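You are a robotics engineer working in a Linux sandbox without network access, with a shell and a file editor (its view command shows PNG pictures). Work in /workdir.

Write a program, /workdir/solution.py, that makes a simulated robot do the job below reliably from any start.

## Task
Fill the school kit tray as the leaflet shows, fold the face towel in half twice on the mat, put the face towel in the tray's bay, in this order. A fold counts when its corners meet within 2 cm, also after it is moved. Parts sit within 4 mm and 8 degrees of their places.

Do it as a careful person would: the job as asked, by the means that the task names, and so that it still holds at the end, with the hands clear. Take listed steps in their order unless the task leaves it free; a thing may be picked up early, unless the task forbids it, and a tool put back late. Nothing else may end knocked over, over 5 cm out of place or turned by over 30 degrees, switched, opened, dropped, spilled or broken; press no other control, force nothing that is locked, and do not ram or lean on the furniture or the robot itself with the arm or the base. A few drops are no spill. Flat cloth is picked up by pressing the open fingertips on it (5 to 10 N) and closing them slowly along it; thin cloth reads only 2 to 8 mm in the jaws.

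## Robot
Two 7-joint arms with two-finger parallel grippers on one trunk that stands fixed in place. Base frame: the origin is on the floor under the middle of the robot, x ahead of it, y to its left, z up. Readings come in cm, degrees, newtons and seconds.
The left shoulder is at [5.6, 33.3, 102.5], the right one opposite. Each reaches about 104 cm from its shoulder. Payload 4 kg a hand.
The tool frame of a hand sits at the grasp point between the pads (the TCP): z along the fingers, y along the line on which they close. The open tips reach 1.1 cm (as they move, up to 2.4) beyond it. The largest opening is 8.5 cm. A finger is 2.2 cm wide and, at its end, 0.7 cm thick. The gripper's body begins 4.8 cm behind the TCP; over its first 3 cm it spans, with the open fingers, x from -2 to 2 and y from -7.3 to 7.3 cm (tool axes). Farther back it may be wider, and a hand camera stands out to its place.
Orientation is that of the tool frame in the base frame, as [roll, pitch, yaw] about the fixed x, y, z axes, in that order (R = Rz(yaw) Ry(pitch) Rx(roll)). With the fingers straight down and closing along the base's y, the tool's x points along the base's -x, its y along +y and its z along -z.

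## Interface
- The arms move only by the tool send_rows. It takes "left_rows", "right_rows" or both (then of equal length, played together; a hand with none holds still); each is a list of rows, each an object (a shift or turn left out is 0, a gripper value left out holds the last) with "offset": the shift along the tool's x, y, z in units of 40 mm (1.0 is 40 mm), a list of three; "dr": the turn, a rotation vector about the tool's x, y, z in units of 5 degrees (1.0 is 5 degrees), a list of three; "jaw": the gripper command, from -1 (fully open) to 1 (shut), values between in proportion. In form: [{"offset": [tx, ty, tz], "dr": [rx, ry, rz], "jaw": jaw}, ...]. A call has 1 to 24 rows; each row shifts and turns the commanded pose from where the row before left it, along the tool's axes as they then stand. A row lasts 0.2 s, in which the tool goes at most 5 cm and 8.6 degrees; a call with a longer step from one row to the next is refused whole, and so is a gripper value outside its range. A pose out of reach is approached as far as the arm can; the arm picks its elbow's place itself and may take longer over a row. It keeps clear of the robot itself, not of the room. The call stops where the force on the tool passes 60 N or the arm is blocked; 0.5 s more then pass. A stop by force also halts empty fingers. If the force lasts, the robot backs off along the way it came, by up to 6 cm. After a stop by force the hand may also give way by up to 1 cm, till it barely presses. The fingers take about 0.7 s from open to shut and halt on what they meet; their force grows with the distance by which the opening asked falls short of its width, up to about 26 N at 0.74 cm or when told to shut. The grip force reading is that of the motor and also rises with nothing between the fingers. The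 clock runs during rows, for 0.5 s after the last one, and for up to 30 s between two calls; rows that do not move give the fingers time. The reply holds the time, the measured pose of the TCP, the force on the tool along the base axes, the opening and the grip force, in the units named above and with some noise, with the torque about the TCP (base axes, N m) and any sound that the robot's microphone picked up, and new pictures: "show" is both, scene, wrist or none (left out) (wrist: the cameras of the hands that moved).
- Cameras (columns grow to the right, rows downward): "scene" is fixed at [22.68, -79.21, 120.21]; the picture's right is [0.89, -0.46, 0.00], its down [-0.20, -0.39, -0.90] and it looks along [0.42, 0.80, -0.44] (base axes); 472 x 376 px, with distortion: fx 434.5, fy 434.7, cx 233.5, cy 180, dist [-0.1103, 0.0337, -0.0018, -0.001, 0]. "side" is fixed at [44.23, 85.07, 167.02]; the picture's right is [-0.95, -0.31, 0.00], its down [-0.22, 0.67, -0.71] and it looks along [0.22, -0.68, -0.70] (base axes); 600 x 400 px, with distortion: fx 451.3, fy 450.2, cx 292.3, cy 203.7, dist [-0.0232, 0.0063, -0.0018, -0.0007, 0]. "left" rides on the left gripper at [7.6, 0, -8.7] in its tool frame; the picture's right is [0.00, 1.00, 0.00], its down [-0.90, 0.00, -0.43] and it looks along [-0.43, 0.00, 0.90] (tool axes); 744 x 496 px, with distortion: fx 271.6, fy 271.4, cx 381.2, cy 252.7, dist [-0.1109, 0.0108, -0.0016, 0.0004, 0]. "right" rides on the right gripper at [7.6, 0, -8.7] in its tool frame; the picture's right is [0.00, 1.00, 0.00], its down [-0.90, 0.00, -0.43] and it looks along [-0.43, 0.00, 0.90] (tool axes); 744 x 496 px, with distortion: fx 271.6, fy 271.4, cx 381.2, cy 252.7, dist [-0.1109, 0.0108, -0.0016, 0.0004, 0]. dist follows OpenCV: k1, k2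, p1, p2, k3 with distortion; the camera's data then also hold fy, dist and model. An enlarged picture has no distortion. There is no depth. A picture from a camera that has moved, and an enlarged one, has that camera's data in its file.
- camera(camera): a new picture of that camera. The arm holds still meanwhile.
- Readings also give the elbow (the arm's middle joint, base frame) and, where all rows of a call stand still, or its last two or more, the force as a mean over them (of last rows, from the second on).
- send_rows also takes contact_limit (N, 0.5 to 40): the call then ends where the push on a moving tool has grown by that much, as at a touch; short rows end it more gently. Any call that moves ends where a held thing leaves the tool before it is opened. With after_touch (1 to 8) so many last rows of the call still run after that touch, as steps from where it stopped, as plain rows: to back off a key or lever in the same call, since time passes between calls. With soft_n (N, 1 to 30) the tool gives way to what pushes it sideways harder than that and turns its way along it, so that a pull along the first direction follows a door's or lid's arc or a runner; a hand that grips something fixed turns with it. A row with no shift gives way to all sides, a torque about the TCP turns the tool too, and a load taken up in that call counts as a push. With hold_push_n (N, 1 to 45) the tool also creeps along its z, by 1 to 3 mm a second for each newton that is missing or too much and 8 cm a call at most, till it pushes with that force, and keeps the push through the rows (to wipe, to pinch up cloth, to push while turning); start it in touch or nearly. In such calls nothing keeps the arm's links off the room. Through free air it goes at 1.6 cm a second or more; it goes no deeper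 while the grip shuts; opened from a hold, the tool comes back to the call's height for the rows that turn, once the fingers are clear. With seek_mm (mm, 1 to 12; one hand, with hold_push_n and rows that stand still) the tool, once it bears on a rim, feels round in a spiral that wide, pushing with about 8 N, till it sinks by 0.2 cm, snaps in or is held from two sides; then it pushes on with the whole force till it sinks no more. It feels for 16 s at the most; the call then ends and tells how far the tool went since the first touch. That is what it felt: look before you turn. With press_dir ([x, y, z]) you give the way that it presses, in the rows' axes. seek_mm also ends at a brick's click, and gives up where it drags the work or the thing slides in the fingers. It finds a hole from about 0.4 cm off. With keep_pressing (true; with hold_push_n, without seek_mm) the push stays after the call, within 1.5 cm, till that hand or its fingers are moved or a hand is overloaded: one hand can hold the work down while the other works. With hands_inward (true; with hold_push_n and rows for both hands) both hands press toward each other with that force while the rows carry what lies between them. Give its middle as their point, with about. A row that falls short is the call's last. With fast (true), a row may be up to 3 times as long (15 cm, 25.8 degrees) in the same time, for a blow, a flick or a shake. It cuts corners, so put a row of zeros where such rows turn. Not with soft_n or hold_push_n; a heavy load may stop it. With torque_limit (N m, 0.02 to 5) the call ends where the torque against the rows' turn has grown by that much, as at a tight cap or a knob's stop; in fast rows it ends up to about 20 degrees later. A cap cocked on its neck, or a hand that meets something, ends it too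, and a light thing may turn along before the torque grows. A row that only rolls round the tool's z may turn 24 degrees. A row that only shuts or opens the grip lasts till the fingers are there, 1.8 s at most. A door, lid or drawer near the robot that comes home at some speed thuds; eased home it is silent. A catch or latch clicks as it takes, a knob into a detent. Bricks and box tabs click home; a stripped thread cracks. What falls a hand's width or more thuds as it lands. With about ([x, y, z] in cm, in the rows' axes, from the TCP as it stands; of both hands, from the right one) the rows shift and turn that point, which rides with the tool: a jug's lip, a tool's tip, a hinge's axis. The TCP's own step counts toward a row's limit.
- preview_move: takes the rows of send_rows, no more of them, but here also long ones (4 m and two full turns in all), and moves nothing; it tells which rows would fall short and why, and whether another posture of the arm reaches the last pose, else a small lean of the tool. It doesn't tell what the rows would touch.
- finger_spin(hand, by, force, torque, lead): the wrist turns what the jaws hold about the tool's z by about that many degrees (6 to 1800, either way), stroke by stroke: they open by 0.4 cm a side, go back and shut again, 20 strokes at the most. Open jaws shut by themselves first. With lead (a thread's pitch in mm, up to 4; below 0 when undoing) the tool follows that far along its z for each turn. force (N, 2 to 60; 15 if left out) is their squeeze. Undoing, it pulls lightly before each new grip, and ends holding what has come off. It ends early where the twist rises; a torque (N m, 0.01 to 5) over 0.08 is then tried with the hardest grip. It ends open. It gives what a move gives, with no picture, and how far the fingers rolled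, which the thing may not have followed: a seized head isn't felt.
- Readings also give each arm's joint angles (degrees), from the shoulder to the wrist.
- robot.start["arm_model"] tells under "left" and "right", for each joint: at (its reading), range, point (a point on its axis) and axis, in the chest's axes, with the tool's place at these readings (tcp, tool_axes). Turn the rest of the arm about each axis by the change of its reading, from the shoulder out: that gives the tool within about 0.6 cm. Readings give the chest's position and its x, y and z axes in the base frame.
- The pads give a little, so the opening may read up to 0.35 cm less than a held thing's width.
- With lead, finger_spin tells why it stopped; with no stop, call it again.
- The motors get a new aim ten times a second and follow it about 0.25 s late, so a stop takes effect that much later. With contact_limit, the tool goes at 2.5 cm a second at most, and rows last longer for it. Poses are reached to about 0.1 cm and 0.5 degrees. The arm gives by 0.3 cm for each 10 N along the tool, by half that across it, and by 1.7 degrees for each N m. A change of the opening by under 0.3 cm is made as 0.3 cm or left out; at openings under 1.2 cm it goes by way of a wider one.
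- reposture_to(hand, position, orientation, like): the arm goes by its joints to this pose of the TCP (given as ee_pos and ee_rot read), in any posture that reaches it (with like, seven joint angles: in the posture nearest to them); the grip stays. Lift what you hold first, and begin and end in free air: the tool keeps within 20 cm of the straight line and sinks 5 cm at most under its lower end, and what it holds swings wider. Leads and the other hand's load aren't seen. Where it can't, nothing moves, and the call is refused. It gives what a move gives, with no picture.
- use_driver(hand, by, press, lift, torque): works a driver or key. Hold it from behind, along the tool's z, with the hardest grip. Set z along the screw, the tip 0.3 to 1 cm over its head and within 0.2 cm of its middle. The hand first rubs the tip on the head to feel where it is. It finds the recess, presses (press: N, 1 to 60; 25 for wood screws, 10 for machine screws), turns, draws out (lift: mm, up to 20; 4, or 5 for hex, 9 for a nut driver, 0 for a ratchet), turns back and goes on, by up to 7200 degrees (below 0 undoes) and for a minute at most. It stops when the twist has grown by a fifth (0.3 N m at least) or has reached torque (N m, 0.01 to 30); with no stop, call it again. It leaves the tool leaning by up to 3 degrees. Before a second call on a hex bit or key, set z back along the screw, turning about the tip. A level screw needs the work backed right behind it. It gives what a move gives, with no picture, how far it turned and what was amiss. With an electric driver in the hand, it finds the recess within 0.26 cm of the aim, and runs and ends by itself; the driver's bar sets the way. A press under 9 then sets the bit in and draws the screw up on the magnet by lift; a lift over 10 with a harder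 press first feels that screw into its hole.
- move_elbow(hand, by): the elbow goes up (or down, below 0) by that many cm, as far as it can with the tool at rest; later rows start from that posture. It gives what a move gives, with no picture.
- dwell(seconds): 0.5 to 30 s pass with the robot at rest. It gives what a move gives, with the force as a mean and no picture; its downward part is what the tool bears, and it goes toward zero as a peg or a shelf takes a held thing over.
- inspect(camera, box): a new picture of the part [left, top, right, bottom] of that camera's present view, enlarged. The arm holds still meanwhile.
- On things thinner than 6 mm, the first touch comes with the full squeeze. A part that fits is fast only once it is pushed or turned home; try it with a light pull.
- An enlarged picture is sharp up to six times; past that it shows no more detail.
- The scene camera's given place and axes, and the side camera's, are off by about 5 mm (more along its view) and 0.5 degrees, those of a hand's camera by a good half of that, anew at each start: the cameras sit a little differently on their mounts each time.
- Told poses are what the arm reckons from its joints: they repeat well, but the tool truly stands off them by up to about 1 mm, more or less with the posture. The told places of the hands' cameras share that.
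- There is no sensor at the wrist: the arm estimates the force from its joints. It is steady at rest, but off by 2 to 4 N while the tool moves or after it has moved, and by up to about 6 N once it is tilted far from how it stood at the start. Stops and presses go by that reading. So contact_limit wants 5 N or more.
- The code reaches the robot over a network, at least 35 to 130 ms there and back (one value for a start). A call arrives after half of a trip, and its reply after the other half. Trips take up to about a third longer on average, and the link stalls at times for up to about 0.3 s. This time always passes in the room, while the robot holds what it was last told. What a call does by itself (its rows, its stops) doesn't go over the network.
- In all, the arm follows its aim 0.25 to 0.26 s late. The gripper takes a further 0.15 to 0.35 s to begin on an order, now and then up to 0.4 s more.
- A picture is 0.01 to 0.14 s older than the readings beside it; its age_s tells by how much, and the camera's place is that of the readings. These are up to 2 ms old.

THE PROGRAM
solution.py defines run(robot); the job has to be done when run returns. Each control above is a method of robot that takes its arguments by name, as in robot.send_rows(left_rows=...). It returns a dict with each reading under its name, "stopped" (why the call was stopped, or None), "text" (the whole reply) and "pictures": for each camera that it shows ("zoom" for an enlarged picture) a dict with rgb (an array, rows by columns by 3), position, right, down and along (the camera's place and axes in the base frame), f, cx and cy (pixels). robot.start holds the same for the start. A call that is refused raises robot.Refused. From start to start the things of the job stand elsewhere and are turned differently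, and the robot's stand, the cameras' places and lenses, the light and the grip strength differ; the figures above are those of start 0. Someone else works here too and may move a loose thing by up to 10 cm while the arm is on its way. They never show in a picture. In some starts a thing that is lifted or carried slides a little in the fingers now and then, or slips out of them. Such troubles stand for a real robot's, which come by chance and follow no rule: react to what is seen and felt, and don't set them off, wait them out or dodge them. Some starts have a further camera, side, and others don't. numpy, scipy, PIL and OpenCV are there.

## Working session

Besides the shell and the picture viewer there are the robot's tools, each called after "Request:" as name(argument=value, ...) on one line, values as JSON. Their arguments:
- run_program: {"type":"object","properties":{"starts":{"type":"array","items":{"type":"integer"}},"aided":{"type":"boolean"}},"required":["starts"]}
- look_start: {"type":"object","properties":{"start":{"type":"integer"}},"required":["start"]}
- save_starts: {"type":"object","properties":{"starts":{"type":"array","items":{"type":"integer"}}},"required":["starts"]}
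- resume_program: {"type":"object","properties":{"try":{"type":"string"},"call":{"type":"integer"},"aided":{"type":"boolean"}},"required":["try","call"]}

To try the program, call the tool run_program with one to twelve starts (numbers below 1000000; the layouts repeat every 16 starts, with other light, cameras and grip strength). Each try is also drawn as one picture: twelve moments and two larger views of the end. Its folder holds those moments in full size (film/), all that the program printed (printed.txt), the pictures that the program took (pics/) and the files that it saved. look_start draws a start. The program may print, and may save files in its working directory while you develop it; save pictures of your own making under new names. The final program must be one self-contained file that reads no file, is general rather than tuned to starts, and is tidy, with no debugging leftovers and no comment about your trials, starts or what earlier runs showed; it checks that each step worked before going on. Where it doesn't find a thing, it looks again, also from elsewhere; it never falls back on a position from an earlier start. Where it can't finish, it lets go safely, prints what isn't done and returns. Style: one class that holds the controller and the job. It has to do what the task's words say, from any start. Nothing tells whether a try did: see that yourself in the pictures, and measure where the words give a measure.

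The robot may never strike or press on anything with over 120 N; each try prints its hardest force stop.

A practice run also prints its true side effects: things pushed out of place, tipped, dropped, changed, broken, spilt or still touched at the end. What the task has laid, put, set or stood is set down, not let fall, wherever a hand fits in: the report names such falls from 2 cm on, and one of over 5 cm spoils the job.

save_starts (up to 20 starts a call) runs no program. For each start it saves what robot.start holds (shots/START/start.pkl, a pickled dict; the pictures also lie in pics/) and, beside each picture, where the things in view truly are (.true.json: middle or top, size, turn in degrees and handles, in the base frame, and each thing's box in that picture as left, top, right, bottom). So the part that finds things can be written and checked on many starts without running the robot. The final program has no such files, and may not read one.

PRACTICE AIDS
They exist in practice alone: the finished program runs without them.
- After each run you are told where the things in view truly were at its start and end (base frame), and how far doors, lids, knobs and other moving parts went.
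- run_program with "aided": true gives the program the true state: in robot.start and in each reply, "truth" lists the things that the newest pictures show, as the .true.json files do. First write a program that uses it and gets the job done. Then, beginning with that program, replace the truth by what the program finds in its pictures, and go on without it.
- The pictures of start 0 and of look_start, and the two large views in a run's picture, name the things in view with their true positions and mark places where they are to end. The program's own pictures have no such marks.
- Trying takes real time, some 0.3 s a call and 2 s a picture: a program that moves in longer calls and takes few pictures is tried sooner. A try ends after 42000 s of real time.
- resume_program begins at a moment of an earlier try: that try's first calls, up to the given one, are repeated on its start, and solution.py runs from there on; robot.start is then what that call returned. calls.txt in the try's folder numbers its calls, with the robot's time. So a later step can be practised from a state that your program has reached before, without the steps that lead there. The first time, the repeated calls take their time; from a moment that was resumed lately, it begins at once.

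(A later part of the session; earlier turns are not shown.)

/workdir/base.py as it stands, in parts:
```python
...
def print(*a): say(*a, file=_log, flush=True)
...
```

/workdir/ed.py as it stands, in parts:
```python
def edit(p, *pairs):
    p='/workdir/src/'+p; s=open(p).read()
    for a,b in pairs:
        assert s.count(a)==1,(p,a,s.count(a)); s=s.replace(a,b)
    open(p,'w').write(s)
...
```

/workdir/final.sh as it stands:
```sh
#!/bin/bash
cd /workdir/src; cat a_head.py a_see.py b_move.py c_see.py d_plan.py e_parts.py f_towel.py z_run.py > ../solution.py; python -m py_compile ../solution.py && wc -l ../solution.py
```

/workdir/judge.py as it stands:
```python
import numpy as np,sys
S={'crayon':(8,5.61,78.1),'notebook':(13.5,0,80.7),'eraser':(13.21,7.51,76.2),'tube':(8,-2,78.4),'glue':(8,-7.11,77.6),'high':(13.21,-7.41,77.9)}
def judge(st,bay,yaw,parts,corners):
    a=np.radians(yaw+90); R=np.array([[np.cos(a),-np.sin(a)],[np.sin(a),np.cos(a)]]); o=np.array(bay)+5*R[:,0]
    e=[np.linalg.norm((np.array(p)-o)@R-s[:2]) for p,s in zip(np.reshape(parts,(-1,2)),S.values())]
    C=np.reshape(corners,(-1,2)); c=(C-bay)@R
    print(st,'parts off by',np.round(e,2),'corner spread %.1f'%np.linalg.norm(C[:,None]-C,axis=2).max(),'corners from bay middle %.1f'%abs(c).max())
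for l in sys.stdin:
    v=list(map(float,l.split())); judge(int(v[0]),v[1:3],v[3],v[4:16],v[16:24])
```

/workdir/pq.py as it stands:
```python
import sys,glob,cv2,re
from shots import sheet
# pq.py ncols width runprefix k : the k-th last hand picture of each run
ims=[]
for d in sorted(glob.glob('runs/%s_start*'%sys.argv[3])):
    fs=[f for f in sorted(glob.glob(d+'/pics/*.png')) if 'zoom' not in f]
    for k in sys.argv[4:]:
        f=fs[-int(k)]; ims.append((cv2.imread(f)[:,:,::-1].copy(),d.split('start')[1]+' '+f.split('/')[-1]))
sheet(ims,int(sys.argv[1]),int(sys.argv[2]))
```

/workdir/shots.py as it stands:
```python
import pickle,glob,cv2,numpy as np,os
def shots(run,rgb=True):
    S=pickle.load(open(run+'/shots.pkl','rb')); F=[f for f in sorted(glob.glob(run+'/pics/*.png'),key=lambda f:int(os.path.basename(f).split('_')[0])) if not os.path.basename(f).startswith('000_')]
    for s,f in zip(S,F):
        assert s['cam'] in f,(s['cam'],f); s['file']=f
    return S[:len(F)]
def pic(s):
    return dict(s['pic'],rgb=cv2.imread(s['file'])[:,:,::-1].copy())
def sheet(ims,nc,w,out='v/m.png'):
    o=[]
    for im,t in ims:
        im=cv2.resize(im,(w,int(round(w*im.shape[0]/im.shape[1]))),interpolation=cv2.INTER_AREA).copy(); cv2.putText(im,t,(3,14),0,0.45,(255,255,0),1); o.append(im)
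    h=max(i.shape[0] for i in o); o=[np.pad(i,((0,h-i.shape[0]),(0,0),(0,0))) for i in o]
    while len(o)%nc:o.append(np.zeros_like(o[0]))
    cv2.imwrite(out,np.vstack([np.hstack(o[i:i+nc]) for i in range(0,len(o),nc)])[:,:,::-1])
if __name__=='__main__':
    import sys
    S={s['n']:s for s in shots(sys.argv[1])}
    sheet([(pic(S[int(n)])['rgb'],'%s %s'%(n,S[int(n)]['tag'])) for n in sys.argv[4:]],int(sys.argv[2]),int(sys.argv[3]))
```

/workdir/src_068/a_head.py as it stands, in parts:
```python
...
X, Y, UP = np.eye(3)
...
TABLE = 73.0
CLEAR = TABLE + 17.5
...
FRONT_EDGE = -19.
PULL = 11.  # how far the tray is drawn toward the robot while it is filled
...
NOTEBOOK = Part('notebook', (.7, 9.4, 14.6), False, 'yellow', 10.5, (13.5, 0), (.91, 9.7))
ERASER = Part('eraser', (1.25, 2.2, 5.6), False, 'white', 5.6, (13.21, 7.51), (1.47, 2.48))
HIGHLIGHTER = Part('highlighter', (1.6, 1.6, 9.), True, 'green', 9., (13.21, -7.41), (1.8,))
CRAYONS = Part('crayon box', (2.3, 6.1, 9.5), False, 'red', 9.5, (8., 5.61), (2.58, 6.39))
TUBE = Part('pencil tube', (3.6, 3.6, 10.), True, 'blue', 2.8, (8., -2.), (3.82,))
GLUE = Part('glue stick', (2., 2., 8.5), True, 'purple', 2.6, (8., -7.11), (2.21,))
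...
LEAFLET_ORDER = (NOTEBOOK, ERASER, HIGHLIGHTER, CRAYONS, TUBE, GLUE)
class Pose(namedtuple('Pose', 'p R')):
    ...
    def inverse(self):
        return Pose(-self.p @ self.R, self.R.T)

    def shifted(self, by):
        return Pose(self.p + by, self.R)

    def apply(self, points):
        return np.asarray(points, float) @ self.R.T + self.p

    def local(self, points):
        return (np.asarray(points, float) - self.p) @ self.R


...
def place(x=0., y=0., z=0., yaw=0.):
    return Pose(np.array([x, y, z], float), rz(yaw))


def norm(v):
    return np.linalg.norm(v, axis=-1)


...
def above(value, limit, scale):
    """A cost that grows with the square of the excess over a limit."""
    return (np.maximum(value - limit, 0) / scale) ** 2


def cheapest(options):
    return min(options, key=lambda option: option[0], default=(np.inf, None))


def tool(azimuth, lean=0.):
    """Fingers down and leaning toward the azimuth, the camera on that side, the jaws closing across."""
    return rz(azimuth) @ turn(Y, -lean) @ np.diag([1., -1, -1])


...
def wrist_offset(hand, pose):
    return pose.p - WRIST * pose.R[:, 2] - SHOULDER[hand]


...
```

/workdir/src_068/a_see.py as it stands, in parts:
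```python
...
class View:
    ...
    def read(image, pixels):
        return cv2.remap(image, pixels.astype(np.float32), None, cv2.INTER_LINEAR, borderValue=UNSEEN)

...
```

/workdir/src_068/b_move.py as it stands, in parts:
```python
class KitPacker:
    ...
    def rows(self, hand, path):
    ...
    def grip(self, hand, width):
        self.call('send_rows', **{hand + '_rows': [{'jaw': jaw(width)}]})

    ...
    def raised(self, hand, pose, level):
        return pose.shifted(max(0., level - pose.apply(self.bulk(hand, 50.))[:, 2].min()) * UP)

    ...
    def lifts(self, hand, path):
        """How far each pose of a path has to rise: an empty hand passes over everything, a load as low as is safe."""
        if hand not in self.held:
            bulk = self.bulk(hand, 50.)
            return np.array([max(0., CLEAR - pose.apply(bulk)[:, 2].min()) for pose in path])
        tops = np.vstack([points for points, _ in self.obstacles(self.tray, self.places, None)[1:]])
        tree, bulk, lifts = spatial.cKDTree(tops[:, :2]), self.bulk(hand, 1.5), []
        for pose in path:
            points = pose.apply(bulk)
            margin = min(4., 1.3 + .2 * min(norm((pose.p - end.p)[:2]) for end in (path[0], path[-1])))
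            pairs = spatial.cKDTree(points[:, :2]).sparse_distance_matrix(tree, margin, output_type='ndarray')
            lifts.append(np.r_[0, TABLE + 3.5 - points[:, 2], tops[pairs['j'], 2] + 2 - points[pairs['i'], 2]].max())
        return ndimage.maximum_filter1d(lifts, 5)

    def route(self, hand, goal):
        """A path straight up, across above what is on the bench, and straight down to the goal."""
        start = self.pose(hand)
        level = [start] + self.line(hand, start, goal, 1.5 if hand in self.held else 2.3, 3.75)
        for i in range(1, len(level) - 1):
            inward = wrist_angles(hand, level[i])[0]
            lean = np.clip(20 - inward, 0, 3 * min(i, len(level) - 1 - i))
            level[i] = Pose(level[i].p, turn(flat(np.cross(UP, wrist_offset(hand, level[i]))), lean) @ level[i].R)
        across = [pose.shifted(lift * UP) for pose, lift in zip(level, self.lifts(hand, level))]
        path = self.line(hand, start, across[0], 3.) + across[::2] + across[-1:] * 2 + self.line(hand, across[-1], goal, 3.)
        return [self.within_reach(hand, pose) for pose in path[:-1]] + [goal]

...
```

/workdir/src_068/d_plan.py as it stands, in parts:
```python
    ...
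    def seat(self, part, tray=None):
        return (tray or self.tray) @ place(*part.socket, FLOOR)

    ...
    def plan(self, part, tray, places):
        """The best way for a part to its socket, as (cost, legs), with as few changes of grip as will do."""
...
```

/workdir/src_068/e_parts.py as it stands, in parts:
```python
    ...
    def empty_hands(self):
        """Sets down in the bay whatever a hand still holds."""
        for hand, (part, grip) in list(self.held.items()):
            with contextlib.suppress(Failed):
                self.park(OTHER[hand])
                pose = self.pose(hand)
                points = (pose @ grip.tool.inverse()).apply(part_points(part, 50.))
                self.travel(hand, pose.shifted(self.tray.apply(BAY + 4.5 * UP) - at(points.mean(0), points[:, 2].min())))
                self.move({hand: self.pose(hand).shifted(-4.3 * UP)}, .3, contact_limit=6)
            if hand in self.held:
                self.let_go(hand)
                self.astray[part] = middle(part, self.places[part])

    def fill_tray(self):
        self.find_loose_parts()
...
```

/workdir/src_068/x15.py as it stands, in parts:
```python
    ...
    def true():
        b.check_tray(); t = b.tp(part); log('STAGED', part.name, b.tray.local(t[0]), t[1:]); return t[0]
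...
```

```bash
cd /workdir; python - <<'E'
from ed import *
edit('b_move.py',
("""    def route(self, hand, goal):
""","""    def crossing(self, hand, level, inland):
        \"\"\"A path lifted over the things, and bowed in from the table's edge toward a depth: (how likely a fall is to lose a load, path).\"\"\"
        depths = self.bench.local([pose.p for pose in level])[:, 0] - FRONT_EDGE
        room = np.array([.7 * min(norm((pose.p - end.p)[:2]) for end in (level[0], level[-1])) for pose in level])
        bows = np.clip(inland - depths, 0, room)
        level = [pose.shifted(bow * self.bench.R[:, 0]) for pose, bow in zip(level, bows)]
        path = [pose.shifted(lift * UP) for pose, lift in zip(level, self.lifts(hand, level))]
        points = np.array([pose.p for pose in path])
        risks = (points[:, 2] - TABLE) / np.maximum(depths + bows, 5) + [above(norm(wrist_offset(hand, pose)), 71, 2) for pose in path]
        return norm(np.diff(points[:, :2], axis=0)) @ risks[1:], path

    def route(self, hand, goal):
"""),
("""        across = [pose.shifted(lift * UP) for pose, lift in zip(level, self.lifts(hand, level))]
""","""        if hand in self.held:
            _, across = cheapest(self.crossing(hand, level, inland) for inland in (-np.inf, 10, 14, 18))
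        else:
            across = [self.raised(hand, pose, CLEAR) for pose in level]
"""),
('''        """How far each pose of a path has to rise: an empty hand passes over everything, a load as low as is safe."""
        if hand not in self.held:
            bulk = self.bulk(hand, 50.)
            return np.array([max(0., CLEAR - pose.apply(bulk)[:, 2].min()) for pose in path])
''','''        """How far each pose of a path has to rise for a load to pass as low as is safe."""
'''))
E
cat > troute.py <<'E'
import sys,time,json,glob
exec(''.join(open('src/%s.py'%n).read() for n in ('a_head','a_see','b_move','c_see','d_plan','e_parts')))
def load(st):
    T={}
    for f in glob.glob('shots/%d/pics/*.true.json'%st):
        x=json.load(open(f)); x=x if isinstance(x,list) else x.get('things',x)
        for t in x: T[t['name']]=t
    return T
TRUE = {NOTEBOOK: 'yellow squared notebook', ERASER: 'eraser', HIGHLIGHTER: 'highlighter', CRAYONS: 'crayon box', TUBE: 'pencil tube', GLUE: 'glue stick'}
np.set_printoptions(precision=0,suppress=True,linewidth=200)
class J(KitPacker):
    def __init__(s): s.held={}; s.shunned=[]
    def pose(s,h): return s.at
    def width(s,h): return s.held[h][1].width
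for st in map(int,sys.argv[1:]):
    T=load(st); j=J(); b=T["tray's bay"]; j.bench=place(*b['top'][:2],TABLE,b['yaw']+90)@place(5); j.tray=j.bench@place(-PULL)
    j.places={p:place(*T[n]['centre'][:2],TABLE,T[n]['yaw']+90) for p,n in TRUE.items()}; j.stand=j.places[NOTEBOOK]
    for part in LEAFLET_ORDER:
        j.held={}; c,legs=j.plan(part,j.tray,j.places); del j.places[part]
        for l in legs[:1]:
            j.held={l.hand:(part,l.grip)}; j.at=(l.source@l.grip.tool).shifted((4 if part is NOTEBOOK else 1.5)*UP); goal=(l.target@l.grip.tool).shifted((0 if part is NOTEBOOK and len(legs)>1 else 5)*UP)
            t=time.process_time(); path=j.route(l.hand,goal); t=time.process_time()-t
            P=j.bench.local([p.p for p in path]); foot=[(p@l.grip.tool.inverse()).p[2]-TABLE for p in path]; k=np.linspace(0,len(P)-1,8).astype(int)
            j.aim={l.hand:j.at}
            print(st,part.name[:6],l.hand[0],'depth',P[k,0]-FRONT_EDGE,'foot',np.array(foot)[k],'rows',len(j.rows(l.hand,path)),len(path),'span %.1f'%max(norm(wrist_offset(l.hand,p)) for p in path),'%.1fs'%t)
        j.places[part]=j.seat(part)
E
timeout 560 python troute.py 11 1 6
```

```text
11 notebo l depth [19. 19. 18. 18. 18. 16. 12. 12.] foot [5. 5. 5. 5. 5. 6. 6. 6.] rows 13 13 span 67.7 0.1s
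11 eraser l depth [20. 20. 17. 14. 14. 14. 11.  4.] foot [ 4. 12. 12.  5.  4.  4.  6.  5.] rows 33 32 span 72.0 0.2s
11 highli l depth [ 8. 12. 18. 18. 18. 16.  7.  4.] foot [4. 5. 5. 4. 4. 4. 6. 5.] rows 27 27 span 67.8 0.1s
11 crayon l depth [13. 18. 18. 18. 18. 17.  7.  4.] foot [ 4. 12.  6.  6.  5.  6.  6.  5.] rows 31 29 span 71.3 0.2s
11 pencil l depth [22. 21. 18. 18. 18. 18.  8.  4.] foot [ 3.  5.  5.  4.  4.  9. 12.  5.] rows 30 28 span 69.1 0.2s
11 glue s r depth [ 7. 14. 18. 18. 18. 18. 16. 16.] foot [ 4.  5.  4.  4. 12. 17. 13.  5.] rows 33 30 span 67.7 0.2s
1 notebo r depth [23. 23. 20. 17. 15. 12. 10. 10.] foot [5. 5. 5. 5. 5. 6. 6. 6.] rows 13 13 span 68.7 0.1s
1 eraser l depth [14. 13. 12. 11.  9.  8.  6.  6.] foot [4. 4. 4. 4. 4. 4. 5. 5.] rows 24 24 span 67.6 0.1s
1 highli l depth [15. 18. 18. 18. 18. 16.  6.  4.] foot [ 4. 11. 12.  4.  4.  5.  6.  5.] rows 31 29 span 66.3 0.1s
1 crayon l depth [24. 21. 18. 18. 18. 18.  7.  4.] foot [ 4. 11. 12.  4.  4.  8.  6.  5.] rows 31 29 span 67.1 0.2s
1 pencil r depth [11. 16. 18. 18. 18. 18. 16. 16.] foot [ 4.  5.  4.  4. 12. 17. 17.  5.] rows 29 27 span 67.8 0.2s
1 glue s r depth [18. 17. 17. 17. 16. 16. 16. 16.] foot [ 4.  5.  5.  4.  7. 12. 13.  5.] rows 32 31 span 70.5 0.2s
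6 notebo l depth [16. 18. 18. 19. 20. 20. 21. 21.] foot [5. 5. 5. 5. 5. 6. 6. 5.] rows 23 23 span 67.7 0.1s
6 eraser l depth [25. 24. 24. 23. 23. 22. 21. 21.] foot [4. 4. 5. 4. 4. 4. 6. 5.] rows 24 24 span 66.5 0.1s
6 highli l depth [14. 18. 18. 18. 18. 17.  7.  4.] foot [4. 5. 5. 4. 4. 5. 6. 5.] rows 28 28 span 66.7 0.1s
6 crayon l depth [35. 33. 29. 26. 23. 19. 16. 16.] foot [4. 4. 4. 4. 4. 8. 6. 5.] rows 22 22 span 66.2 0.1s
6 pencil l depth [14. 18. 18. 18. 18. 18. 15. 16.] foot [ 4.  4.  6.  5.  4. 17. 17.  5.] rows 40 36 span 72.4 0.2s
6 glue s l depth [10. 14. 14. 14. 14. 14. 15. 16.] foot [ 3.  5.  5.  4.  5. 12. 13.  5.] rows 32 31 span 72.5 0.3s
```

```bash
cd /workdir; python - <<'E'
from ed import *
edit('b_move.py',("for inland in (-np.inf, 10, 14, 18))","for inland in (-np.inf, 11, 16))"),
('"""A path lifted over the things, and bowed in from the table\'s edge toward a depth: (how likely a fall is to lose a load, path)."""',
 '"""Lifts a load\'s path over things, and bows it in to a distance from the table\'s edge: (risk of losing the load, path)."""'))
E
timeout 300 python troute.py 11; ./final.sh; cp solution.py solution_070.py; rm -rf src_070; cp -r src src_070; diff solution.py solution_068.py | grep -c '^[<>]'
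```

```text
11 notebo l depth [19. 19. 17. 16. 16. 16. 12. 12.] foot [5. 5. 5. 5. 5. 6. 6. 6.] rows 13 13 span 66.9 0.1s
11 eraser l depth [20. 20. 17. 16. 16. 16. 11.  4.] foot [ 4. 12. 12.  5.  4.  4.  6.  5.] rows 33 32 span 72.3 0.1s
11 highli l depth [ 8. 12. 16. 16. 16. 16.  7.  4.] foot [4. 5. 5. 4. 4. 4. 6. 5.] rows 27 27 span 67.4 0.1s
11 crayon l depth [13. 16. 16. 16. 16. 16.  7.  4.] foot [ 4. 10.  6.  5.  5.  6.  6.  5.] rows 31 29 span 70.3 0.1s
11 pencil l depth [22. 21. 18. 16. 16. 16.  8.  4.] foot [ 3.  5.  5.  4.  4. 12. 12.  5.] rows 30 28 span 68.6 0.1s
11 glue s r depth [ 7. 14. 16. 16. 16. 16. 16. 16.] foot [ 4.  5.  4.  4. 12. 12. 13.  5.] rows 31 30 span 67.7 0.2s
1822 ../solution.py
26
```

Request:
run_program(starts=[388,389,391,392,393,394,395,396,397,398,402,406])

```text
start 388: the program ran to its end; ended at 742 s after 419 calls; force stops 0; side effects: none; picture: runs/070_start388/film.png
truly, at the start (base frame, cm): crayon box middle [75.8, 25.6, 77.7], turned 145.0 degrees; yellow squared notebook middle [73.8, 36.3, 80.6], turned -117.0 degrees; eraser middle [61.7, 43.8, 75.8], turned -84.0 degrees; pencil tube middle [64.0, 33.7, 78.0], turned -138.0 degrees; glue stick middle [65.6, 40.4, 77.2], turned -79.0 degrees; highlighter middle [67.6, 47.4, 77.5], turned -79.0 degrees; face towel middle [70.9, 3.6, 73.3], its own corners [[53.2, 17.0, 73.3], [57.5, -13.0, 73.4], [87.6, -9.2, 73.3], [83.3, 20.6, 73.6]], 100% lying open; mat top [71.6, 5.5, 73.0], turned -90.0 degrees; tray's bay top [65.6, -26.0, 73.4], turned -90.0 degrees; kit tray middle [70.6, -26.0, 74.7], turned -90.0 degrees; notebook stand middle [73.8, 36.3, 74.6], turned -117.0 degrees
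truly, at the end (base frame, cm): crayon box middle [78.7, -20.6, 78.1], turned 89.0 degrees; yellow squared notebook middle [84.1, -26.3, 80.7], turned -91.0 degrees; eraser middle [83.9, -18.8, 76.2], turned -91.0 degrees; pencil tube middle [78.6, -28.3, 78.4], turned -143.0 degrees; glue stick middle [78.5, -33.6, 77.6], turned -58.0 degrees; highlighter middle [83.7, -33.9, 77.9], turned -28.0 degrees; face towel middle [65.9, -27.0, 74.7], its own corners [[58.4, -20.3, 74.3], [58.5, -20.4, 74.9], [59.0, -19.4, 75.7], [58.5, -19.6, 73.8]], 27% lying open; mat top [71.6, 5.5, 73.0], turned -90.0 degrees; tray's bay top [65.7, -26.2, 73.4], turned -91.0 degrees; left steel cupboard door middle [70.7, -73.8, 92.0], turned to 0.0 degrees (shut 0.0, open 105.0); notebook stand middle [73.8, 36.3, 74.6], turned -117.0 degrees
truly, parts that move: left steel cupboard door turns from 0 (shut) to 105 (open) degrees: 0 at the start, 0 to 0 on the way, 0 at the end
Done: the tray is filled, and the towel lies folded in its bay.

start 389: the program ran to its end; ended at 764 s after 425 calls; force stops 0; side effects: none; picture: runs/070_start389/film.png
truly, at the start (base frame, cm): crayon box middle [75.2, 49.1, 77.7], turned -162.0 degrees; yellow squared notebook middle [70.4, 36.2, 80.6], turned -109.0 degrees; eraser middle [61.9, 45.5, 75.8], turned -98.0 degrees; pencil tube middle [59.9, 54.2, 78.0], turned 66.0 degrees; glue stick middle [66.1, 44.6, 77.2], turned -92.0 degrees; highlighter middle [69.6, 49.3, 77.5], turned -86.0 degrees; face towel middle [71.3, 8.2, 73.3], its own corners [[55.7, 24.0, 73.3], [55.6, -6.3, 73.4], [86.0, -6.9, 73.3], [86.0, 23.3, 73.6]], 100% lying open; mat top [71.6, 10.5, 73.0], turned -90.0 degrees; tray's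 bay top [65.6, -21.0, 73.4], turned -90.0 degrees; notebook stand middle [70.4, 36.2, 74.6], turned -109.0 degrees; kit tray middle [70.6, -21.0, 74.7], turned -90.0 degrees
truly, at the end (base frame, cm): crayon box middle [78.3, -15.7, 78.1], turned 89.0 degrees; yellow squared notebook middle [83.7, -21.5, 80.7], turned -91.0 degrees; eraser middle [83.5, -14.0, 76.2], turned -91.0 degrees; pencil tube middle [78.2, -23.5, 78.4], turned 27.0 degrees; glue stick middle [78.1, -28.7, 77.6], turned 9.0 degrees; highlighter middle [83.3, -29.1, 77.9], turned -58.0 degrees; face towel middle [65.7, -22.6, 74.7], its own corners [[59.0, -15.4, 74.2], [58.6, -15.0, 74.8], [59.0, -14.6, 75.7], [59.4, -14.9, 73.8]], 27% lying open; mat top [71.6, 10.5, 73.0], turned -90.0 degrees; tray's bay top [65.3, -21.3, 73.4], turned -91.0 degrees; left steel cupboard door middle [70.7, -68.8, 92.0], turned to 0.0 degrees (shut 0.0, open 105.0); notebook stand middle [70.4, 36.2, 74.6], turned -109.0 degrees
truly, parts that move: left steel cupboard door turns from 0 (shut) to 105 (open) degrees: 0 at the start, 0 to 0 on the way, 0 at the end
Done: the tray is filled, and the towel lies folded in its bay.

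start 391: the program ran to its end; ended at 629 s after 360 calls; force stops 0; side effects: none; picture: runs/070_start391/film.png
truly, at the start (base frame, cm): crayon box middle [37.3, 51.1, 77.7], turned 96.0 degrees; yellow squared notebook middle [45.6, 67.7, 80.6], turned -8.0 degrees; eraser middle [30.1, 75.1, 75.8], turned -47.0 degrees; pencil tube middle [32.7, 61.6, 78.0], turned -121.0 degrees; glue stick middle [24.0, 54.2, 77.2], turned -35.0 degrees; highlighter middle [25.8, 71.3, 77.5], turned -47.0 degrees; face towel middle [58.3, 41.8, 73.3], its own corners [[36.3, 39.0, 73.3], [60.3, 20.6, 73.4], [79.2, 44.4, 73.3], [55.2, 62.7, 73.6]], 100% lying open; mat top [57.4, 43.9, 73.0], turned -45.0 degrees; tray's bay top [75.4, 17.4, 73.4], turned -45.0 degrees; notebook stand middle [45.6, 67.7, 74.6], turned -8.0 degrees
truly, at the end (base frame, cm): crayon box middle [80.3, 30.1, 78.1], turned 135.0 degrees; yellow squared notebook middle [88.2, 30.0, 80.7], turned -45.0 degrees; eraser middle [82.6, 35.1, 76.2], turned -45.0 degrees; pencil tube middle [85.9, 24.8, 78.4], turned 180.0 degrees; glue stick middle [89.4, 21.1, 77.6], turned 32.0 degrees; highlighter middle [93.3, 24.5, 77.9], turned -157.0 degrees; face towel middle [76.0, 16.4, 74.6], its own corners [[65.8, 16.1, 75.7], [65.8, 17.1, 75.0], [65.8, 16.7, 74.4], [65.6, 16.3, 73.8]], 27% lying open; mat top [57.4, 43.9, 73.0], turned -45.0 degrees; tray's bay top [75.3, 16.9, 73.4], turned -45.0 degrees; notebook stand middle [45.6, 67.7, 74.6], turned -8.0 degrees; leaflet middle [78.9, 60.8, 86.3], turned -46.0 degrees
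truly, parts that move: left steel cupboard door turns from 0 (shut) to 105 (open) degrees: 0 at the start, 0 to 0 on the way, 0 at the end
Done: the tray is filled, and the towel lies folded in its bay.

start 392: the program ran to its end; ended at 710 s after 409 calls; force stops 0; side effects: none; picture: runs/070_start392/film.png
truly, at the start (base frame, cm): crayon box middle [63.8, 20.7, 77.7], turned 142.0 degrees; yellow squared notebook middle [71.6, 23.4, 80.6], turned -82.0 degrees; eraser middle [77.5, 32.2, 75.8], turned -125.0 degrees; pencil tube middle [57.6, 45.5, 78.0], turned 17.0 degrees; glue stick middle [64.4, 26.9, 77.2], turned -89.0 degrees; highlighter middle [61.2, 32.6, 77.5], turned -94.0 degrees; face towel middle [71.2, -1.7, 73.3], its own corners [[52.7, 10.5, 73.3], [58.9, -19.1, 73.4], [88.7, -13.4, 73.6], [82.5, 16.1, 73.6]], 100% lying open; mat top [71.6, 0.5, 73.0], turned -90.0 degrees; tray's bay top [65.6, -31.0, 73.4], turned -90.0 degrees; tall riser middle [18.0, 85.5, 79.0], turned 0.0 degrees; purple notebook pack middle [17.5, 93.5, 83.9], turned 0.0 degrees; blue notebook pack middle [17.5, 99.5, 83.9], turned 0.0 degrees
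truly, at the end (base frame, cm): crayon box middle [78.5, -25.3, 78.1], turned 90.0 degrees; yellow squared notebook middle [84.1, -30.8, 80.7], turned -90.0 degrees; eraser middle [83.7, -23.2, 76.2], turned -90.0 degrees; pencil tube middle [78.7, -32.9, 78.4], turned -16.0 degrees; glue stick middle [78.6, -38.1, 77.6], turned -70.0 degrees; highlighter middle [83.8, -38.4, 77.9], turned -74.0 degrees; face towel middle [66.3, -32.0, 74.7], its own corners [[58.6, -24.9, 74.3], [59.4, -24.5, 74.8], [58.9, -24.8, 75.8], [59.0, -25.6, 73.7]], 27% lying open; mat top [71.6, 0.5, 73.0], turned -90.0 degrees; tray's bay top [65.7, -31.0, 73.4], turned -90.0 degrees; left steel cupboard door middle [70.7, -78.8, 92.0], turned to 0.0 degrees (shut 0.0, open 105.0)
truly, parts that move: left steel cupboard door turns from 0 (shut) to 105 (open) degrees: 0 at the start, 0 to 0 on the way, 0 at the end
Done: the tray is filled, and the towel lies folded in its bay.

start 393: the program ran to its end; ended at 694 s after 385 calls; force stops 0; side effects: none; picture: runs/070_start393/film.png
truly, at the start (base frame, cm): crayon box middle [29.1, 71.6, 77.7], turned -64.0 degrees; yellow squared notebook middle [47.2, 74.9, 80.6], turned -84.0 degrees; eraser middle [25.5, 65.9, 75.8], turned -77.0 degrees; pencil tube middle [42.6, 63.5, 78.0], turned 87.0 degrees; glue stick middle [34.9, 58.6, 77.2], turned -74.0 degrees; highlighter middle [22.2, 62.5, 77.5], turned -50.0 degrees; face towel middle [60.6, 45.9, 73.3], its own corners [[38.5, 44.1, 73.3], [61.5, 24.6, 73.4], [81.6, 47.3, 73.3], [58.6, 66.9, 73.6]], 100% lying open; mat top [57.4, 43.9, 73.0], turned -45.0 degrees; tray's bay top [75.4, 17.4, 73.4], turned -45.0 degrees; notebook stand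 middle [47.2, 74.9, 74.6], turned -84.0 degrees
truly, at the end (base frame, cm): crayon box middle [80.7, 30.4, 78.1], turned -45.0 degrees; yellow squared notebook middle [88.4, 30.5, 80.7], turned -45.0 degrees; eraser middle [82.9, 35.5, 76.2], turned -45.0 degrees; pencil tube middle [86.0, 25.1, 78.4], turned 57.0 degrees; glue stick middle [89.6, 21.6, 77.6], turned -140.0 degrees; highlighter middle [93.5, 24.8, 77.9], turned -126.0 degrees; face towel middle [76.2, 16.6, 74.8], its own corners [[66.3, 16.4, 76.3], [66.3, 16.8, 75.4], [66.2, 16.5, 74.5], [66.1, 16.1, 74.0]], 26% lying open; mat top [57.4, 43.9, 73.0], turned -45.0 degrees; tray's bay top [75.5, 17.4, 73.4], turned -45.0 degrees; notebook stand middle [47.2, 74.9, 74.6], turned -84.0 degrees
truly, parts that move: left steel cupboard door turns from 0 (shut) to 105 (open) degrees: 0 at the start, 0 to 0 on the way, 0 at the end
Done: the tray is filled, and the towel lies folded in its bay.

start 394: the program ran to its end; ended at 795 s after 478 calls; force stops 0; side effects: none; picture: runs/070_start394/film.png
truly, at the start (base frame, cm): crayon box middle [61.7, 32.2, 77.7], turned -85.0 degrees; yellow squared notebook middle [77.4, 20.4, 80.6], turned -113.0 degrees; eraser middle [71.9, 36.0, 75.8], turned -119.0 degrees; pencil tube middle [66.2, 23.7, 78.0], turned -22.0 degrees; glue stick middle [55.7, 17.4, 77.2], turned -90.0 degrees; highlighter middle [67.0, 36.2, 77.5], turned -79.0 degrees; face towel middle [70.7, -7.5, 73.3], its own corners [[56.2, 9.3, 73.3], [54.0, -20.9, 73.4], [84.3, -23.6, 73.3], [86.4, 6.5, 73.6]], 100% lying open; mat top [71.6, -4.5, 73.0], turned -90.0 degrees; tray's bay top [65.6, -36.0, 73.4], turned -90.0 degrees; notebook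 stand middle [77.4, 20.4, 74.6], turned -113.0 degrees; kit tray middle [70.6, -36.0, 74.7], turned -90.0 degrees
truly, at the end (base frame, cm): crayon box middle [78.8, -30.1, 78.1], turned -90.0 degrees; yellow squared notebook middle [84.4, -35.7, 80.7], turned -90.0 degrees; eraser middle [84.1, -28.1, 76.2], turned -90.0 degrees; pencil tube middle [78.9, -37.7, 78.4], turned -20.0 degrees; glue stick middle [78.9, -43.0, 77.6], turned -75.0 degrees; highlighter middle [84.1, -43.1, 77.9], turned 9.0 degrees; face towel middle [66.1, -37.1, 74.7], its own corners [[58.8, -29.4, 74.3], [59.2, -29.9, 74.9], [59.2, -29.4, 75.8], [59.4, -29.3, 73.8]], 27% lying open; mat top [71.6, -4.5, 73.0], turned -90.0 degrees; tray's bay top [66.0, -35.8, 73.4], turned -90.0 degrees; left steel cupboard door middle [70.7, -83.8, 92.0], turned to 0.0 degrees (shut 0.0, open 105.0); tall riser middle [18.0, 80.5, 79.0], turned 0.0 degrees; kit tray middle [71.0, -35.8, 74.7], turned -90.0 degrees
truly, parts that move: left steel cupboard door turns from 0 (shut) to 105 (open) degrees: 0 at the start, 0 to 0 on the way, 0 at the end
Done: the tray is filled, and the towel lies folded in its bay.

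start 395: the program ran to its end; ended at 766 s after 442 calls; force stops 0; side effects: none; picture: runs/070_start395/film.png
truly, at the start (base frame, cm): crayon box middle [64.8, 43.5, 77.7], turned -84.0 degrees; yellow squared notebook middle [70.9, 23.9, 80.6], turned -81.0 degrees; eraser middle [71.4, 41.3, 75.8], turned -68.0 degrees; pencil tube middle [74.0, 34.9, 78.0], turned -160.0 degrees; glue stick middle [58.8, 29.3, 77.2], turned -101.0 degrees; highlighter middle [59.7, 38.6, 77.5], turned -55.0 degrees; face towel middle [73.8, 0.2, 73.4], its own corners [[57.4, 15.0, 73.3], [59.1, -15.1, 73.4], [88.8, -14.1, 75.0], [87.5, 16.1, 74.1]], 100% lying open; mat top [71.6, 0.5, 73.0], turned -90.0 degrees; tray's bay top [65.6, -31.0, 73.4], turned -90.0 degrees; notebook stand middle [70.9, 23.9, 74.6], turned -81.0 degrees
truly, at the end (base frame, cm): crayon box middle [78.7, -26.1, 78.1], turned 90.0 degrees; yellow squared notebook middle [84.2, -31.5, 80.7], turned -90.0 degrees; eraser middle [84.0, -24.2, 76.2], turned -90.0 degrees; pencil tube middle [78.7, -33.6, 78.4], turned -166.0 degrees; glue stick middle [78.8, -38.7, 77.6], turned -91.0 degrees; highlighter middle [83.9, -39.0, 77.9], turned -85.0 degrees; face towel middle [66.9, -32.2, 74.7], its own corners [[59.1, -25.6, 74.3], [59.0, -25.1, 74.9], [59.9, -25.0, 75.8], [59.6, -25.8, 73.7]], 27% lying open; mat top [71.6, 0.5, 73.0], turned -90.0 degrees; tray's bay top [65.8, -31.6, 73.4], turned -90.0 degrees; left steel cupboard door middle [70.7, -78.8, 92.0], turned to 0.0 degrees (shut 0.0, open 105.0)
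truly, parts that move: left steel cupboard door turns from 0 (shut) to 105 (open) degrees: 0 at the start, 0 to 0 on the way, 0 at the end
Done: the tray is filled, and the towel lies folded in its bay.

start 396: the program ran to its end; ended at 747 s after 413 calls; force stops 0; side effects: none; picture: runs/070_start396/film.png
truly, at the start (base frame, cm): crayon box middle [66.8, 23.2, 77.7], turned 68.0 degrees; yellow squared notebook middle [75.9, 25.9, 80.6], turned -115.0 degrees; eraser middle [63.4, 36.8, 75.8], turned -85.0 degrees; pencil tube middle [58.8, 42.2, 78.0], turned -66.0 degrees; glue stick middle [56.4, 29.7, 77.2], turned -64.0 degrees; highlighter middle [62.0, 30.0, 77.5], turned -89.0 degrees; face towel middle [70.7, 3.0, 73.3], its own corners [[54.2, 17.8, 73.3], [55.9, -12.4, 73.4], [86.3, -11.2, 73.3], [84.5, 18.9, 73.6]], 100% lying open; mat top [71.6, 0.5, 73.0], turned -90.0 degrees; tray's bay top [65.6, -31.0, 73.4], turned -90.0 degrees; notebook stand middle [75.9, 25.9, 74.6], turned -115.0 degrees; kit tray middle [70.6, -31.0, 74.7], turned -90.0 degrees
truly, at the end (base frame, cm): crayon box middle [78.2, -25.1, 78.1], turned -90.0 degrees; yellow squared notebook middle [83.7, -30.7, 80.7], turned -90.0 degrees; eraser middle [83.4, -23.3, 76.2], turned -90.0 degrees; pencil tube middle [78.3, -32.8, 78.4], turned -176.0 degrees; glue stick middle [78.3, -38.0, 77.6], turned -57.0 degrees; highlighter middle [83.5, -38.3, 77.9], turned -65.0 degrees; face towel middle [66.6, -32.3, 74.9], its own corners [[59.1, -25.5, 74.3], [58.6, -25.5, 75.3], [59.6, -25.0, 76.0], [59.4, -26.0, 73.7]], 27% lying open; mat top [71.6, 0.5, 73.0], turned -90.0 degrees; tray's bay top [65.4, -30.9, 73.4], turned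 -90.0 degrees; left steel cupboard door middle [70.7, -78.8, 92.0], turned to 0.0 degrees (shut 0.0, open 105.0)
truly, parts that move: left steel cupboard door turns from 0 (shut) to 105 (open) degrees: 0 at the start, 0 to 0 on the way, 0 at the end
Done: the tray is filled, and the towel lies folded in its bay.

start 397: the program ran to its end; ended at 795 s after 448 calls; force stops 0; side effects: none; picture: runs/070_start397/film.png
truly, at the start (base frame, cm): crayon box middle [59.8, 51.5, 77.7], turned 126.0 degrees; yellow squared notebook middle [75.4, 35.7, 80.6], turned -59.0 degrees; eraser middle [64.2, 35.3, 75.8], turned -108.0 degrees; pencil tube middle [76.8, 47.1, 78.0], turned -54.0 degrees; glue stick middle [61.4, 27.9, 77.2], turned -107.0 degrees; highlighter middle [70.8, 48.4, 77.5], turned -125.0 degrees; face towel middle [69.4, 4.6, 73.3], its own corners [[53.5, 20.1, 73.3], [54.0, -10.1, 73.4], [84.3, -10.3, 73.3], [83.9, 19.9, 73.6]], 100% lying open; mat top [71.6, 5.5, 73.0], turned -90.0 degrees; tray's bay top [65.6, -26.0, 73.4], turned -90.0 degrees; tall riser middle [18.0, 90.5, 79.0], turned 0.0 degrees; purple notebook pack middle [17.5, 98.5, 83.9], turned 0.0 degrees; blue notebook pack middle [17.5, 104.5, 83.9], turned 0.0 degrees; tall riser middle [4.0, 90.5, 79.0], turned 0.0 degrees
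truly, at the end (base frame, cm): crayon box middle [78.5, -20.5, 78.1], turned 90.0 degrees; yellow squared notebook middle [84.0, -26.0, 80.7], turned -90.0 degrees; eraser middle [83.7, -18.4, 76.2], turned -90.0 degrees; pencil tube middle [78.5, -28.0, 78.4], turned -132.0 degrees; glue stick middle [78.5, -33.2, 77.6], turned -77.0 degrees; highlighter middle [83.7, -33.5, 77.9], turned -87.0 degrees; face towel middle [65.7, -27.4, 74.7], its own corners [[58.6, -19.6, 74.3], [59.2, -19.7, 74.9], [59.2, -19.7, 75.9], [59.1, -19.6, 73.7]], 26% lying open; mat top [71.6, 5.5, 73.0], turned -90.0 degrees; tray's bay top [65.6, -26.0, 73.4], turned -90.0 degrees; left steel cupboard door middle [70.7, -73.8, 92.0], turned to 0.0 degrees (shut 0.0, open 105.0); notebook stand middle [75.5, 35.7, 74.6], turned -59.0 degrees
truly, parts that move: left steel cupboard door turns from 0 (shut) to 105 (open) degrees: 0 at the start, 0 to 0 on the way, 0 at the end
Done: the tray is filled, and the towel lies folded in its bay.

start 398: the program ran to its end; ended at 777 s after 449 calls; force stops 0; side effects: none; picture: runs/070_start398/film.png
truly, at the start (base frame, cm): crayon box middle [57.0, 25.9, 77.7], turned -162.0 degrees; yellow squared notebook middle [79.3, 32.8, 80.6], turned -64.0 degrees; eraser middle [73.0, 45.2, 75.8], turned -72.0 degrees; pencil tube middle [63.9, 51.0, 78.0], turned -29.0 degrees; glue stick middle [66.5, 29.3, 77.2], turned -67.0 degrees; highlighter middle [66.7, 40.0, 77.5], turned -84.0 degrees; face towel middle [74.3, 2.7, 73.3], its own corners [[58.0, 17.8, 73.3], [59.2, -12.4, 73.4], [89.6, -11.8, 73.3], [88.4, 18.4, 73.6]], 100% lying open; mat top [71.6, 5.5, 73.0], turned -90.0 degrees; tray's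 bay top [65.6, -26.0, 73.4], turned -90.0 degrees; kit tray middle [70.6, -26.0, 74.7], turned -90.0 degrees; notebook stand middle [79.3, 32.8, 74.6], turned -64.0 degrees
truly, at the end (base frame, cm): crayon box middle [78.9, -20.5, 78.1], turned 90.0 degrees; yellow squared notebook middle [84.3, -25.9, 80.7], turned -90.0 degrees; eraser middle [84.1, -18.6, 76.2], turned -90.0 degrees; pencil tube middle [78.9, -28.0, 78.4], turned -39.0 degrees; glue stick middle [78.8, -33.1, 77.6], turned -52.0 degrees; highlighter middle [84.0, -33.4, 77.9], turned -31.0 degrees; face towel middle [66.9, -27.0, 74.7], its own corners [[60.3, -19.6, 74.2], [58.5, -20.2, 74.2], [59.3, -19.6, 75.6], [60.8, -19.8, 73.7]], 28% lying open; mat top [71.6, 5.5, 73.0], turned -90.0 degrees; tray's bay top [65.9, -26.0, 73.4], turned -90.0 degrees; left steel cupboard door middle [70.7, -73.8, 92.0], turned to 0.0 degrees (shut 0.0, open 105.0)
truly, parts that move: left steel cupboard door turns from 0 (shut) to 105 (open) degrees: 0 at the start, 0 to 0 on the way, 0 at the end
Done: the tray is filled, and the towel lies folded in its bay.

start 402: the program ran to its end; ended at 653 s after 384 calls; force stops 0; side effects: none; picture: runs/070_start402/film.png
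truly, at the start (base frame, cm): crayon box middle [32.7, 72.0, 77.7], turned 179.0 degrees; yellow squared notebook middle [51.5, 68.9, 80.6], turned -42.0 degrees; eraser middle [28.1, 68.3, 75.8], turned -66.0 degrees; pencil tube middle [36.0, 51.7, 78.0], turned -53.0 degrees; glue stick middle [25.9, 58.4, 77.2], turned -82.0 degrees; highlighter middle [30.2, 62.4, 77.5], turned -19.0 degrees; face towel middle [55.1, 44.1, 73.3], its own corners [[32.9, 43.3, 73.3], [55.1, 22.8, 73.4], [76.1, 44.7, 73.3], [53.8, 64.8, 74.0]], 100% lying open; mat top [57.4, 43.9, 73.0], turned -45.0 degrees; tray's bay top [75.4, 17.4, 73.4], turned -45.0 degrees; notebook stand middle [51.5, 68.9, 74.6], turned -42.0 degrees
truly, at the end (base frame, cm): crayon box middle [80.5, 30.3, 78.1], turned 135.0 degrees; yellow squared notebook middle [88.3, 30.4, 80.7], turned -45.0 degrees; eraser middle [82.8, 35.5, 76.2], turned -45.0 degrees; pencil tube middle [86.0, 25.1, 78.4], turned -8.0 degrees; glue stick middle [89.5, 21.5, 77.6], turned 167.0 degrees; highlighter middle [93.3, 24.9, 77.9], turned 50.0 degrees; face towel middle [76.0, 16.4, 74.6], its own corners [[66.0, 16.2, 75.8], [65.6, 17.2, 75.0], [65.9, 17.3, 74.3], [66.0, 17.6, 73.8]], 26% lying open; mat top [57.4, 43.9, 73.0], turned -45.0 degrees; tray's bay top [75.4, 17.3, 73.4], turned -45.0 degrees; notebook stand middle [51.5, 68.9, 74.6], turned -42.0 degrees; leaflet middle [81.2, 61.7, 86.3], turned -39.0 degrees
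truly, parts that move: left steel cupboard door turns from 0 (shut) to 105 (open) degrees: 0 at the start, 0 to 0 on the way, 0 at the end
Done: the tray is filled, and the towel lies folded in its bay.

start 406: the program ran to its end; ended at 620 s after 352 calls; force stops 0; side effects: none; picture: runs/070_start406/film.png
truly, at the start (base frame, cm): crayon box middle [53.0, 69.4, 77.7], turned 141.0 degrees; yellow squared notebook middle [40.2, 57.6, 80.6], turned -25.0 degrees; eraser middle [37.1, 71.1, 75.8], turned -19.0 degrees; pencil tube middle [18.7, 75.2, 78.0], turned 155.0 degrees; glue stick middle [27.8, 58.9, 77.2], turned -82.0 degrees; highlighter middle [26.6, 66.8, 77.5], turned -57.0 degrees; face towel middle [58.3, 46.1, 73.3], its own corners [[36.2, 46.6, 73.3], [57.2, 24.9, 73.4], [79.4, 45.5, 73.3], [58.5, 67.2, 73.6]], 100% lying open; mat top [57.4, 43.9, 73.0], turned -45.0 degrees; tray's bay top [75.4, 17.4, 73.4], turned -45.0 degrees; notebook stand middle [40.2, 57.6, 74.6], turned -25.0 degrees
truly, at the end (base frame, cm): crayon box middle [80.9, 30.7, 78.1], turned 135.0 degrees; yellow squared notebook middle [88.8, 30.6, 80.7], turned -45.0 degrees; eraser middle [83.2, 35.7, 76.2], turned -45.0 degrees; pencil tube middle [86.3, 25.4, 78.4], turned 85.0 degrees; glue stick middle [90.0, 21.6, 77.6], turned -27.0 degrees; highlighter middle [93.7, 25.1, 77.9], turned -128.0 degrees; face towel middle [76.8, 16.9, 74.7], its own corners [[66.5, 16.5, 75.7], [66.4, 17.0, 75.0], [66.7, 16.7, 74.3], [66.7, 16.8, 73.8]], 26% lying open; mat top [57.4, 43.9, 73.0], turned -45.0 degrees; tray's bay top [75.8, 17.6, 73.4], turned -45.0 degrees; notebook stand middle [40.2, 57.8, 74.6], turned -24.0 degrees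; leaflet middle [81.9, 58.3, 86.3], turned -50.0 degrees
truly, parts that move: left steel cupboard door turns from 0 (shut) to 105 (open) degrees: 0 at the start, 0 to 0 on the way, 0 at the end
Done: the tray is filled, and the towel lies folded in its bay.
```

```bash
cd /workdir; cmp solution.py solution_070.py && echo same; python judge.py <<'E'
388 65.7 -26.2 -91 78.7 -20.6 84.1 -26.3 83.9 -18.8 78.6 -28.3 78.5 -33.6 83.7 -33.9 58.4 -20.3 58.5 -20.4 59.0 -19.4 58.5 -19.6
389 65.3 -21.3 -91 78.3 -15.7 83.7 -21.5 83.5 -14.0 78.2 -23.5 78.1 -28.7 83.3 -29.1 59.0 -15.4 58.6 -15.0 59.0 -14.6 59.4 -14.9
391 75.3 16.9 -45 80.3 30.1 88.2 30.0 82.6 35.1 85.9 24.8 89.4 21.1 93.3 24.5 65.8 16.1 65.8 17.1 65.8 16.7 65.6 16.3
392 65.7 -31.0 -90 78.5 -25.3 84.1 -30.8 83.7 -23.2 78.7 -32.9 78.6 -38.1 83.8 -38.4 58.6 -24.9 59.4 -24.5 58.9 -24.8 59.0 -25.6
393 75.5 17.4 -45 80.7 30.4 88.4 30.5 82.9 35.5 86.0 25.1 89.6 21.6 93.5 24.8 66.3 16.4 66.3 16.8 66.2 16.5 66.1 16.1
394 66.0 -35.8 -90 78.8 -30.1 84.4 -35.7 84.1 -28.1 78.9 -37.7 78.9 -43.0 84.1 -43.1 58.8 -29.4 59.2 -29.9 59.2 -29.4 59.4 -29.3
395 65.8 -31.6 -90 78.7 -26.1 84.2 -31.5 84.0 -24.2 78.7 -33.6 78.8 -38.7 83.9 -39.0 59.1 -25.6 59.0 -25.1 59.9 -25.0 59.6 -25.8
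396 65.4 -30.9 -90 78.2 -25.1 83.7 -30.7 83.4 -23.3 78.3 -32.8 78.3 -38.0 83.5 -38.3 59.1 -25.5 58.6 -25.5 59.6 -25.0 59.4 -26.0
397 65.6 -26.0 -90 78.5 -20.5 84.0 -26.0 83.7 -18.4 78.5 -28.0 78.5 -33.2 83.7 -33.5 58.6 -19.6 59.2 -19.7 59.2 -19.7 59.1 -19.6
398 65.9 -26.0 -90 78.9 -20.5 84.3 -25.9 84.1 -18.6 78.9 -28.0 78.8 -33.1 84.0 -33.4 60.3 -19.6 58.5 -20.2 59.3 -19.6 60.8 -19.8
402 75.4 17.3 -45 80.5 30.3 88.3 30.4 82.8 35.5 86.0 25.1 89.5 21.5 93.3 24.9 66.0 16.2 65.6 17.2 65.9 17.3 66.0 17.6
406 75.8 17.6 -45 80.9 30.7 88.8 30.6 83.2 35.7 86.3 25.4 90.0 21.6 93.7 25.1 66.5 16.5 66.4 17.0 66.7 16.7 66.7 16.8
E
ls runs/070_start398/pics | grep png | tail -12 | tr '\n' ' '; python pq.py 3 500 070_start398 7 6 5 4 2 1 2>/dev/null || true
```

```text
same
388 parts off by [0.24 0.24 0.25 0.14 0.1  0.08] corner spread 1.1 corners from bay middle 7.4
389 parts off by [0.24 0.16 0.18 0.07 0.1  0.11] corner spread 0.8 corners from bay middle 6.8
391 parts off by [0.23 0.18 0.27 0.12 0.12 0.12] corner spread 1.0 corners from bay middle 7.3
392 parts off by [0.22 0.22 0.36 0.1  0.1  0.11] corner spread 1.2 corners from bay middle 7.1
393 parts off by [0.16 0.18 0.19 0.13 0.12 0.26] corner spread 0.7 corners from bay middle 7.6
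394 parts off by [0.22 0.14 0.22 0.14 0.13 0.16] corner spread 0.6 corners from bay middle 7.2
395 parts off by [0.15 0.14 0.11 0.1  0.01 0.11] corner spread 1.0 corners from bay middle 6.8
396 parts off by [0.28 0.28 0.23 0.14 0.1  0.11] corner spread 1.1 corners from bay middle 6.8
397 parts off by [0.15 0.1  0.14 0.1  0.13 0.14] corner spread 0.6 corners from bay middle 7.0
398 parts off by [0.11 0.14 0.11 0.   0.1  0.11] corner spread 2.3 corners from bay middle 7.4
402 parts off by [0.2  0.18 0.17 0.02 0.12 0.22] corner spread 1.4 corners from bay middle 7.4
406 parts off by [0.14 0.12 0.19 0.11 0.17 0.26] corner spread 0.5 corners from bay middle 7.4
432_left.png 434_right.png 443_left.png 446_left.png 449_left.png 456_left.png 458_left.png 465_left.png 469_zoom.png 473_left.png 483_left.png 498_right.png 
```

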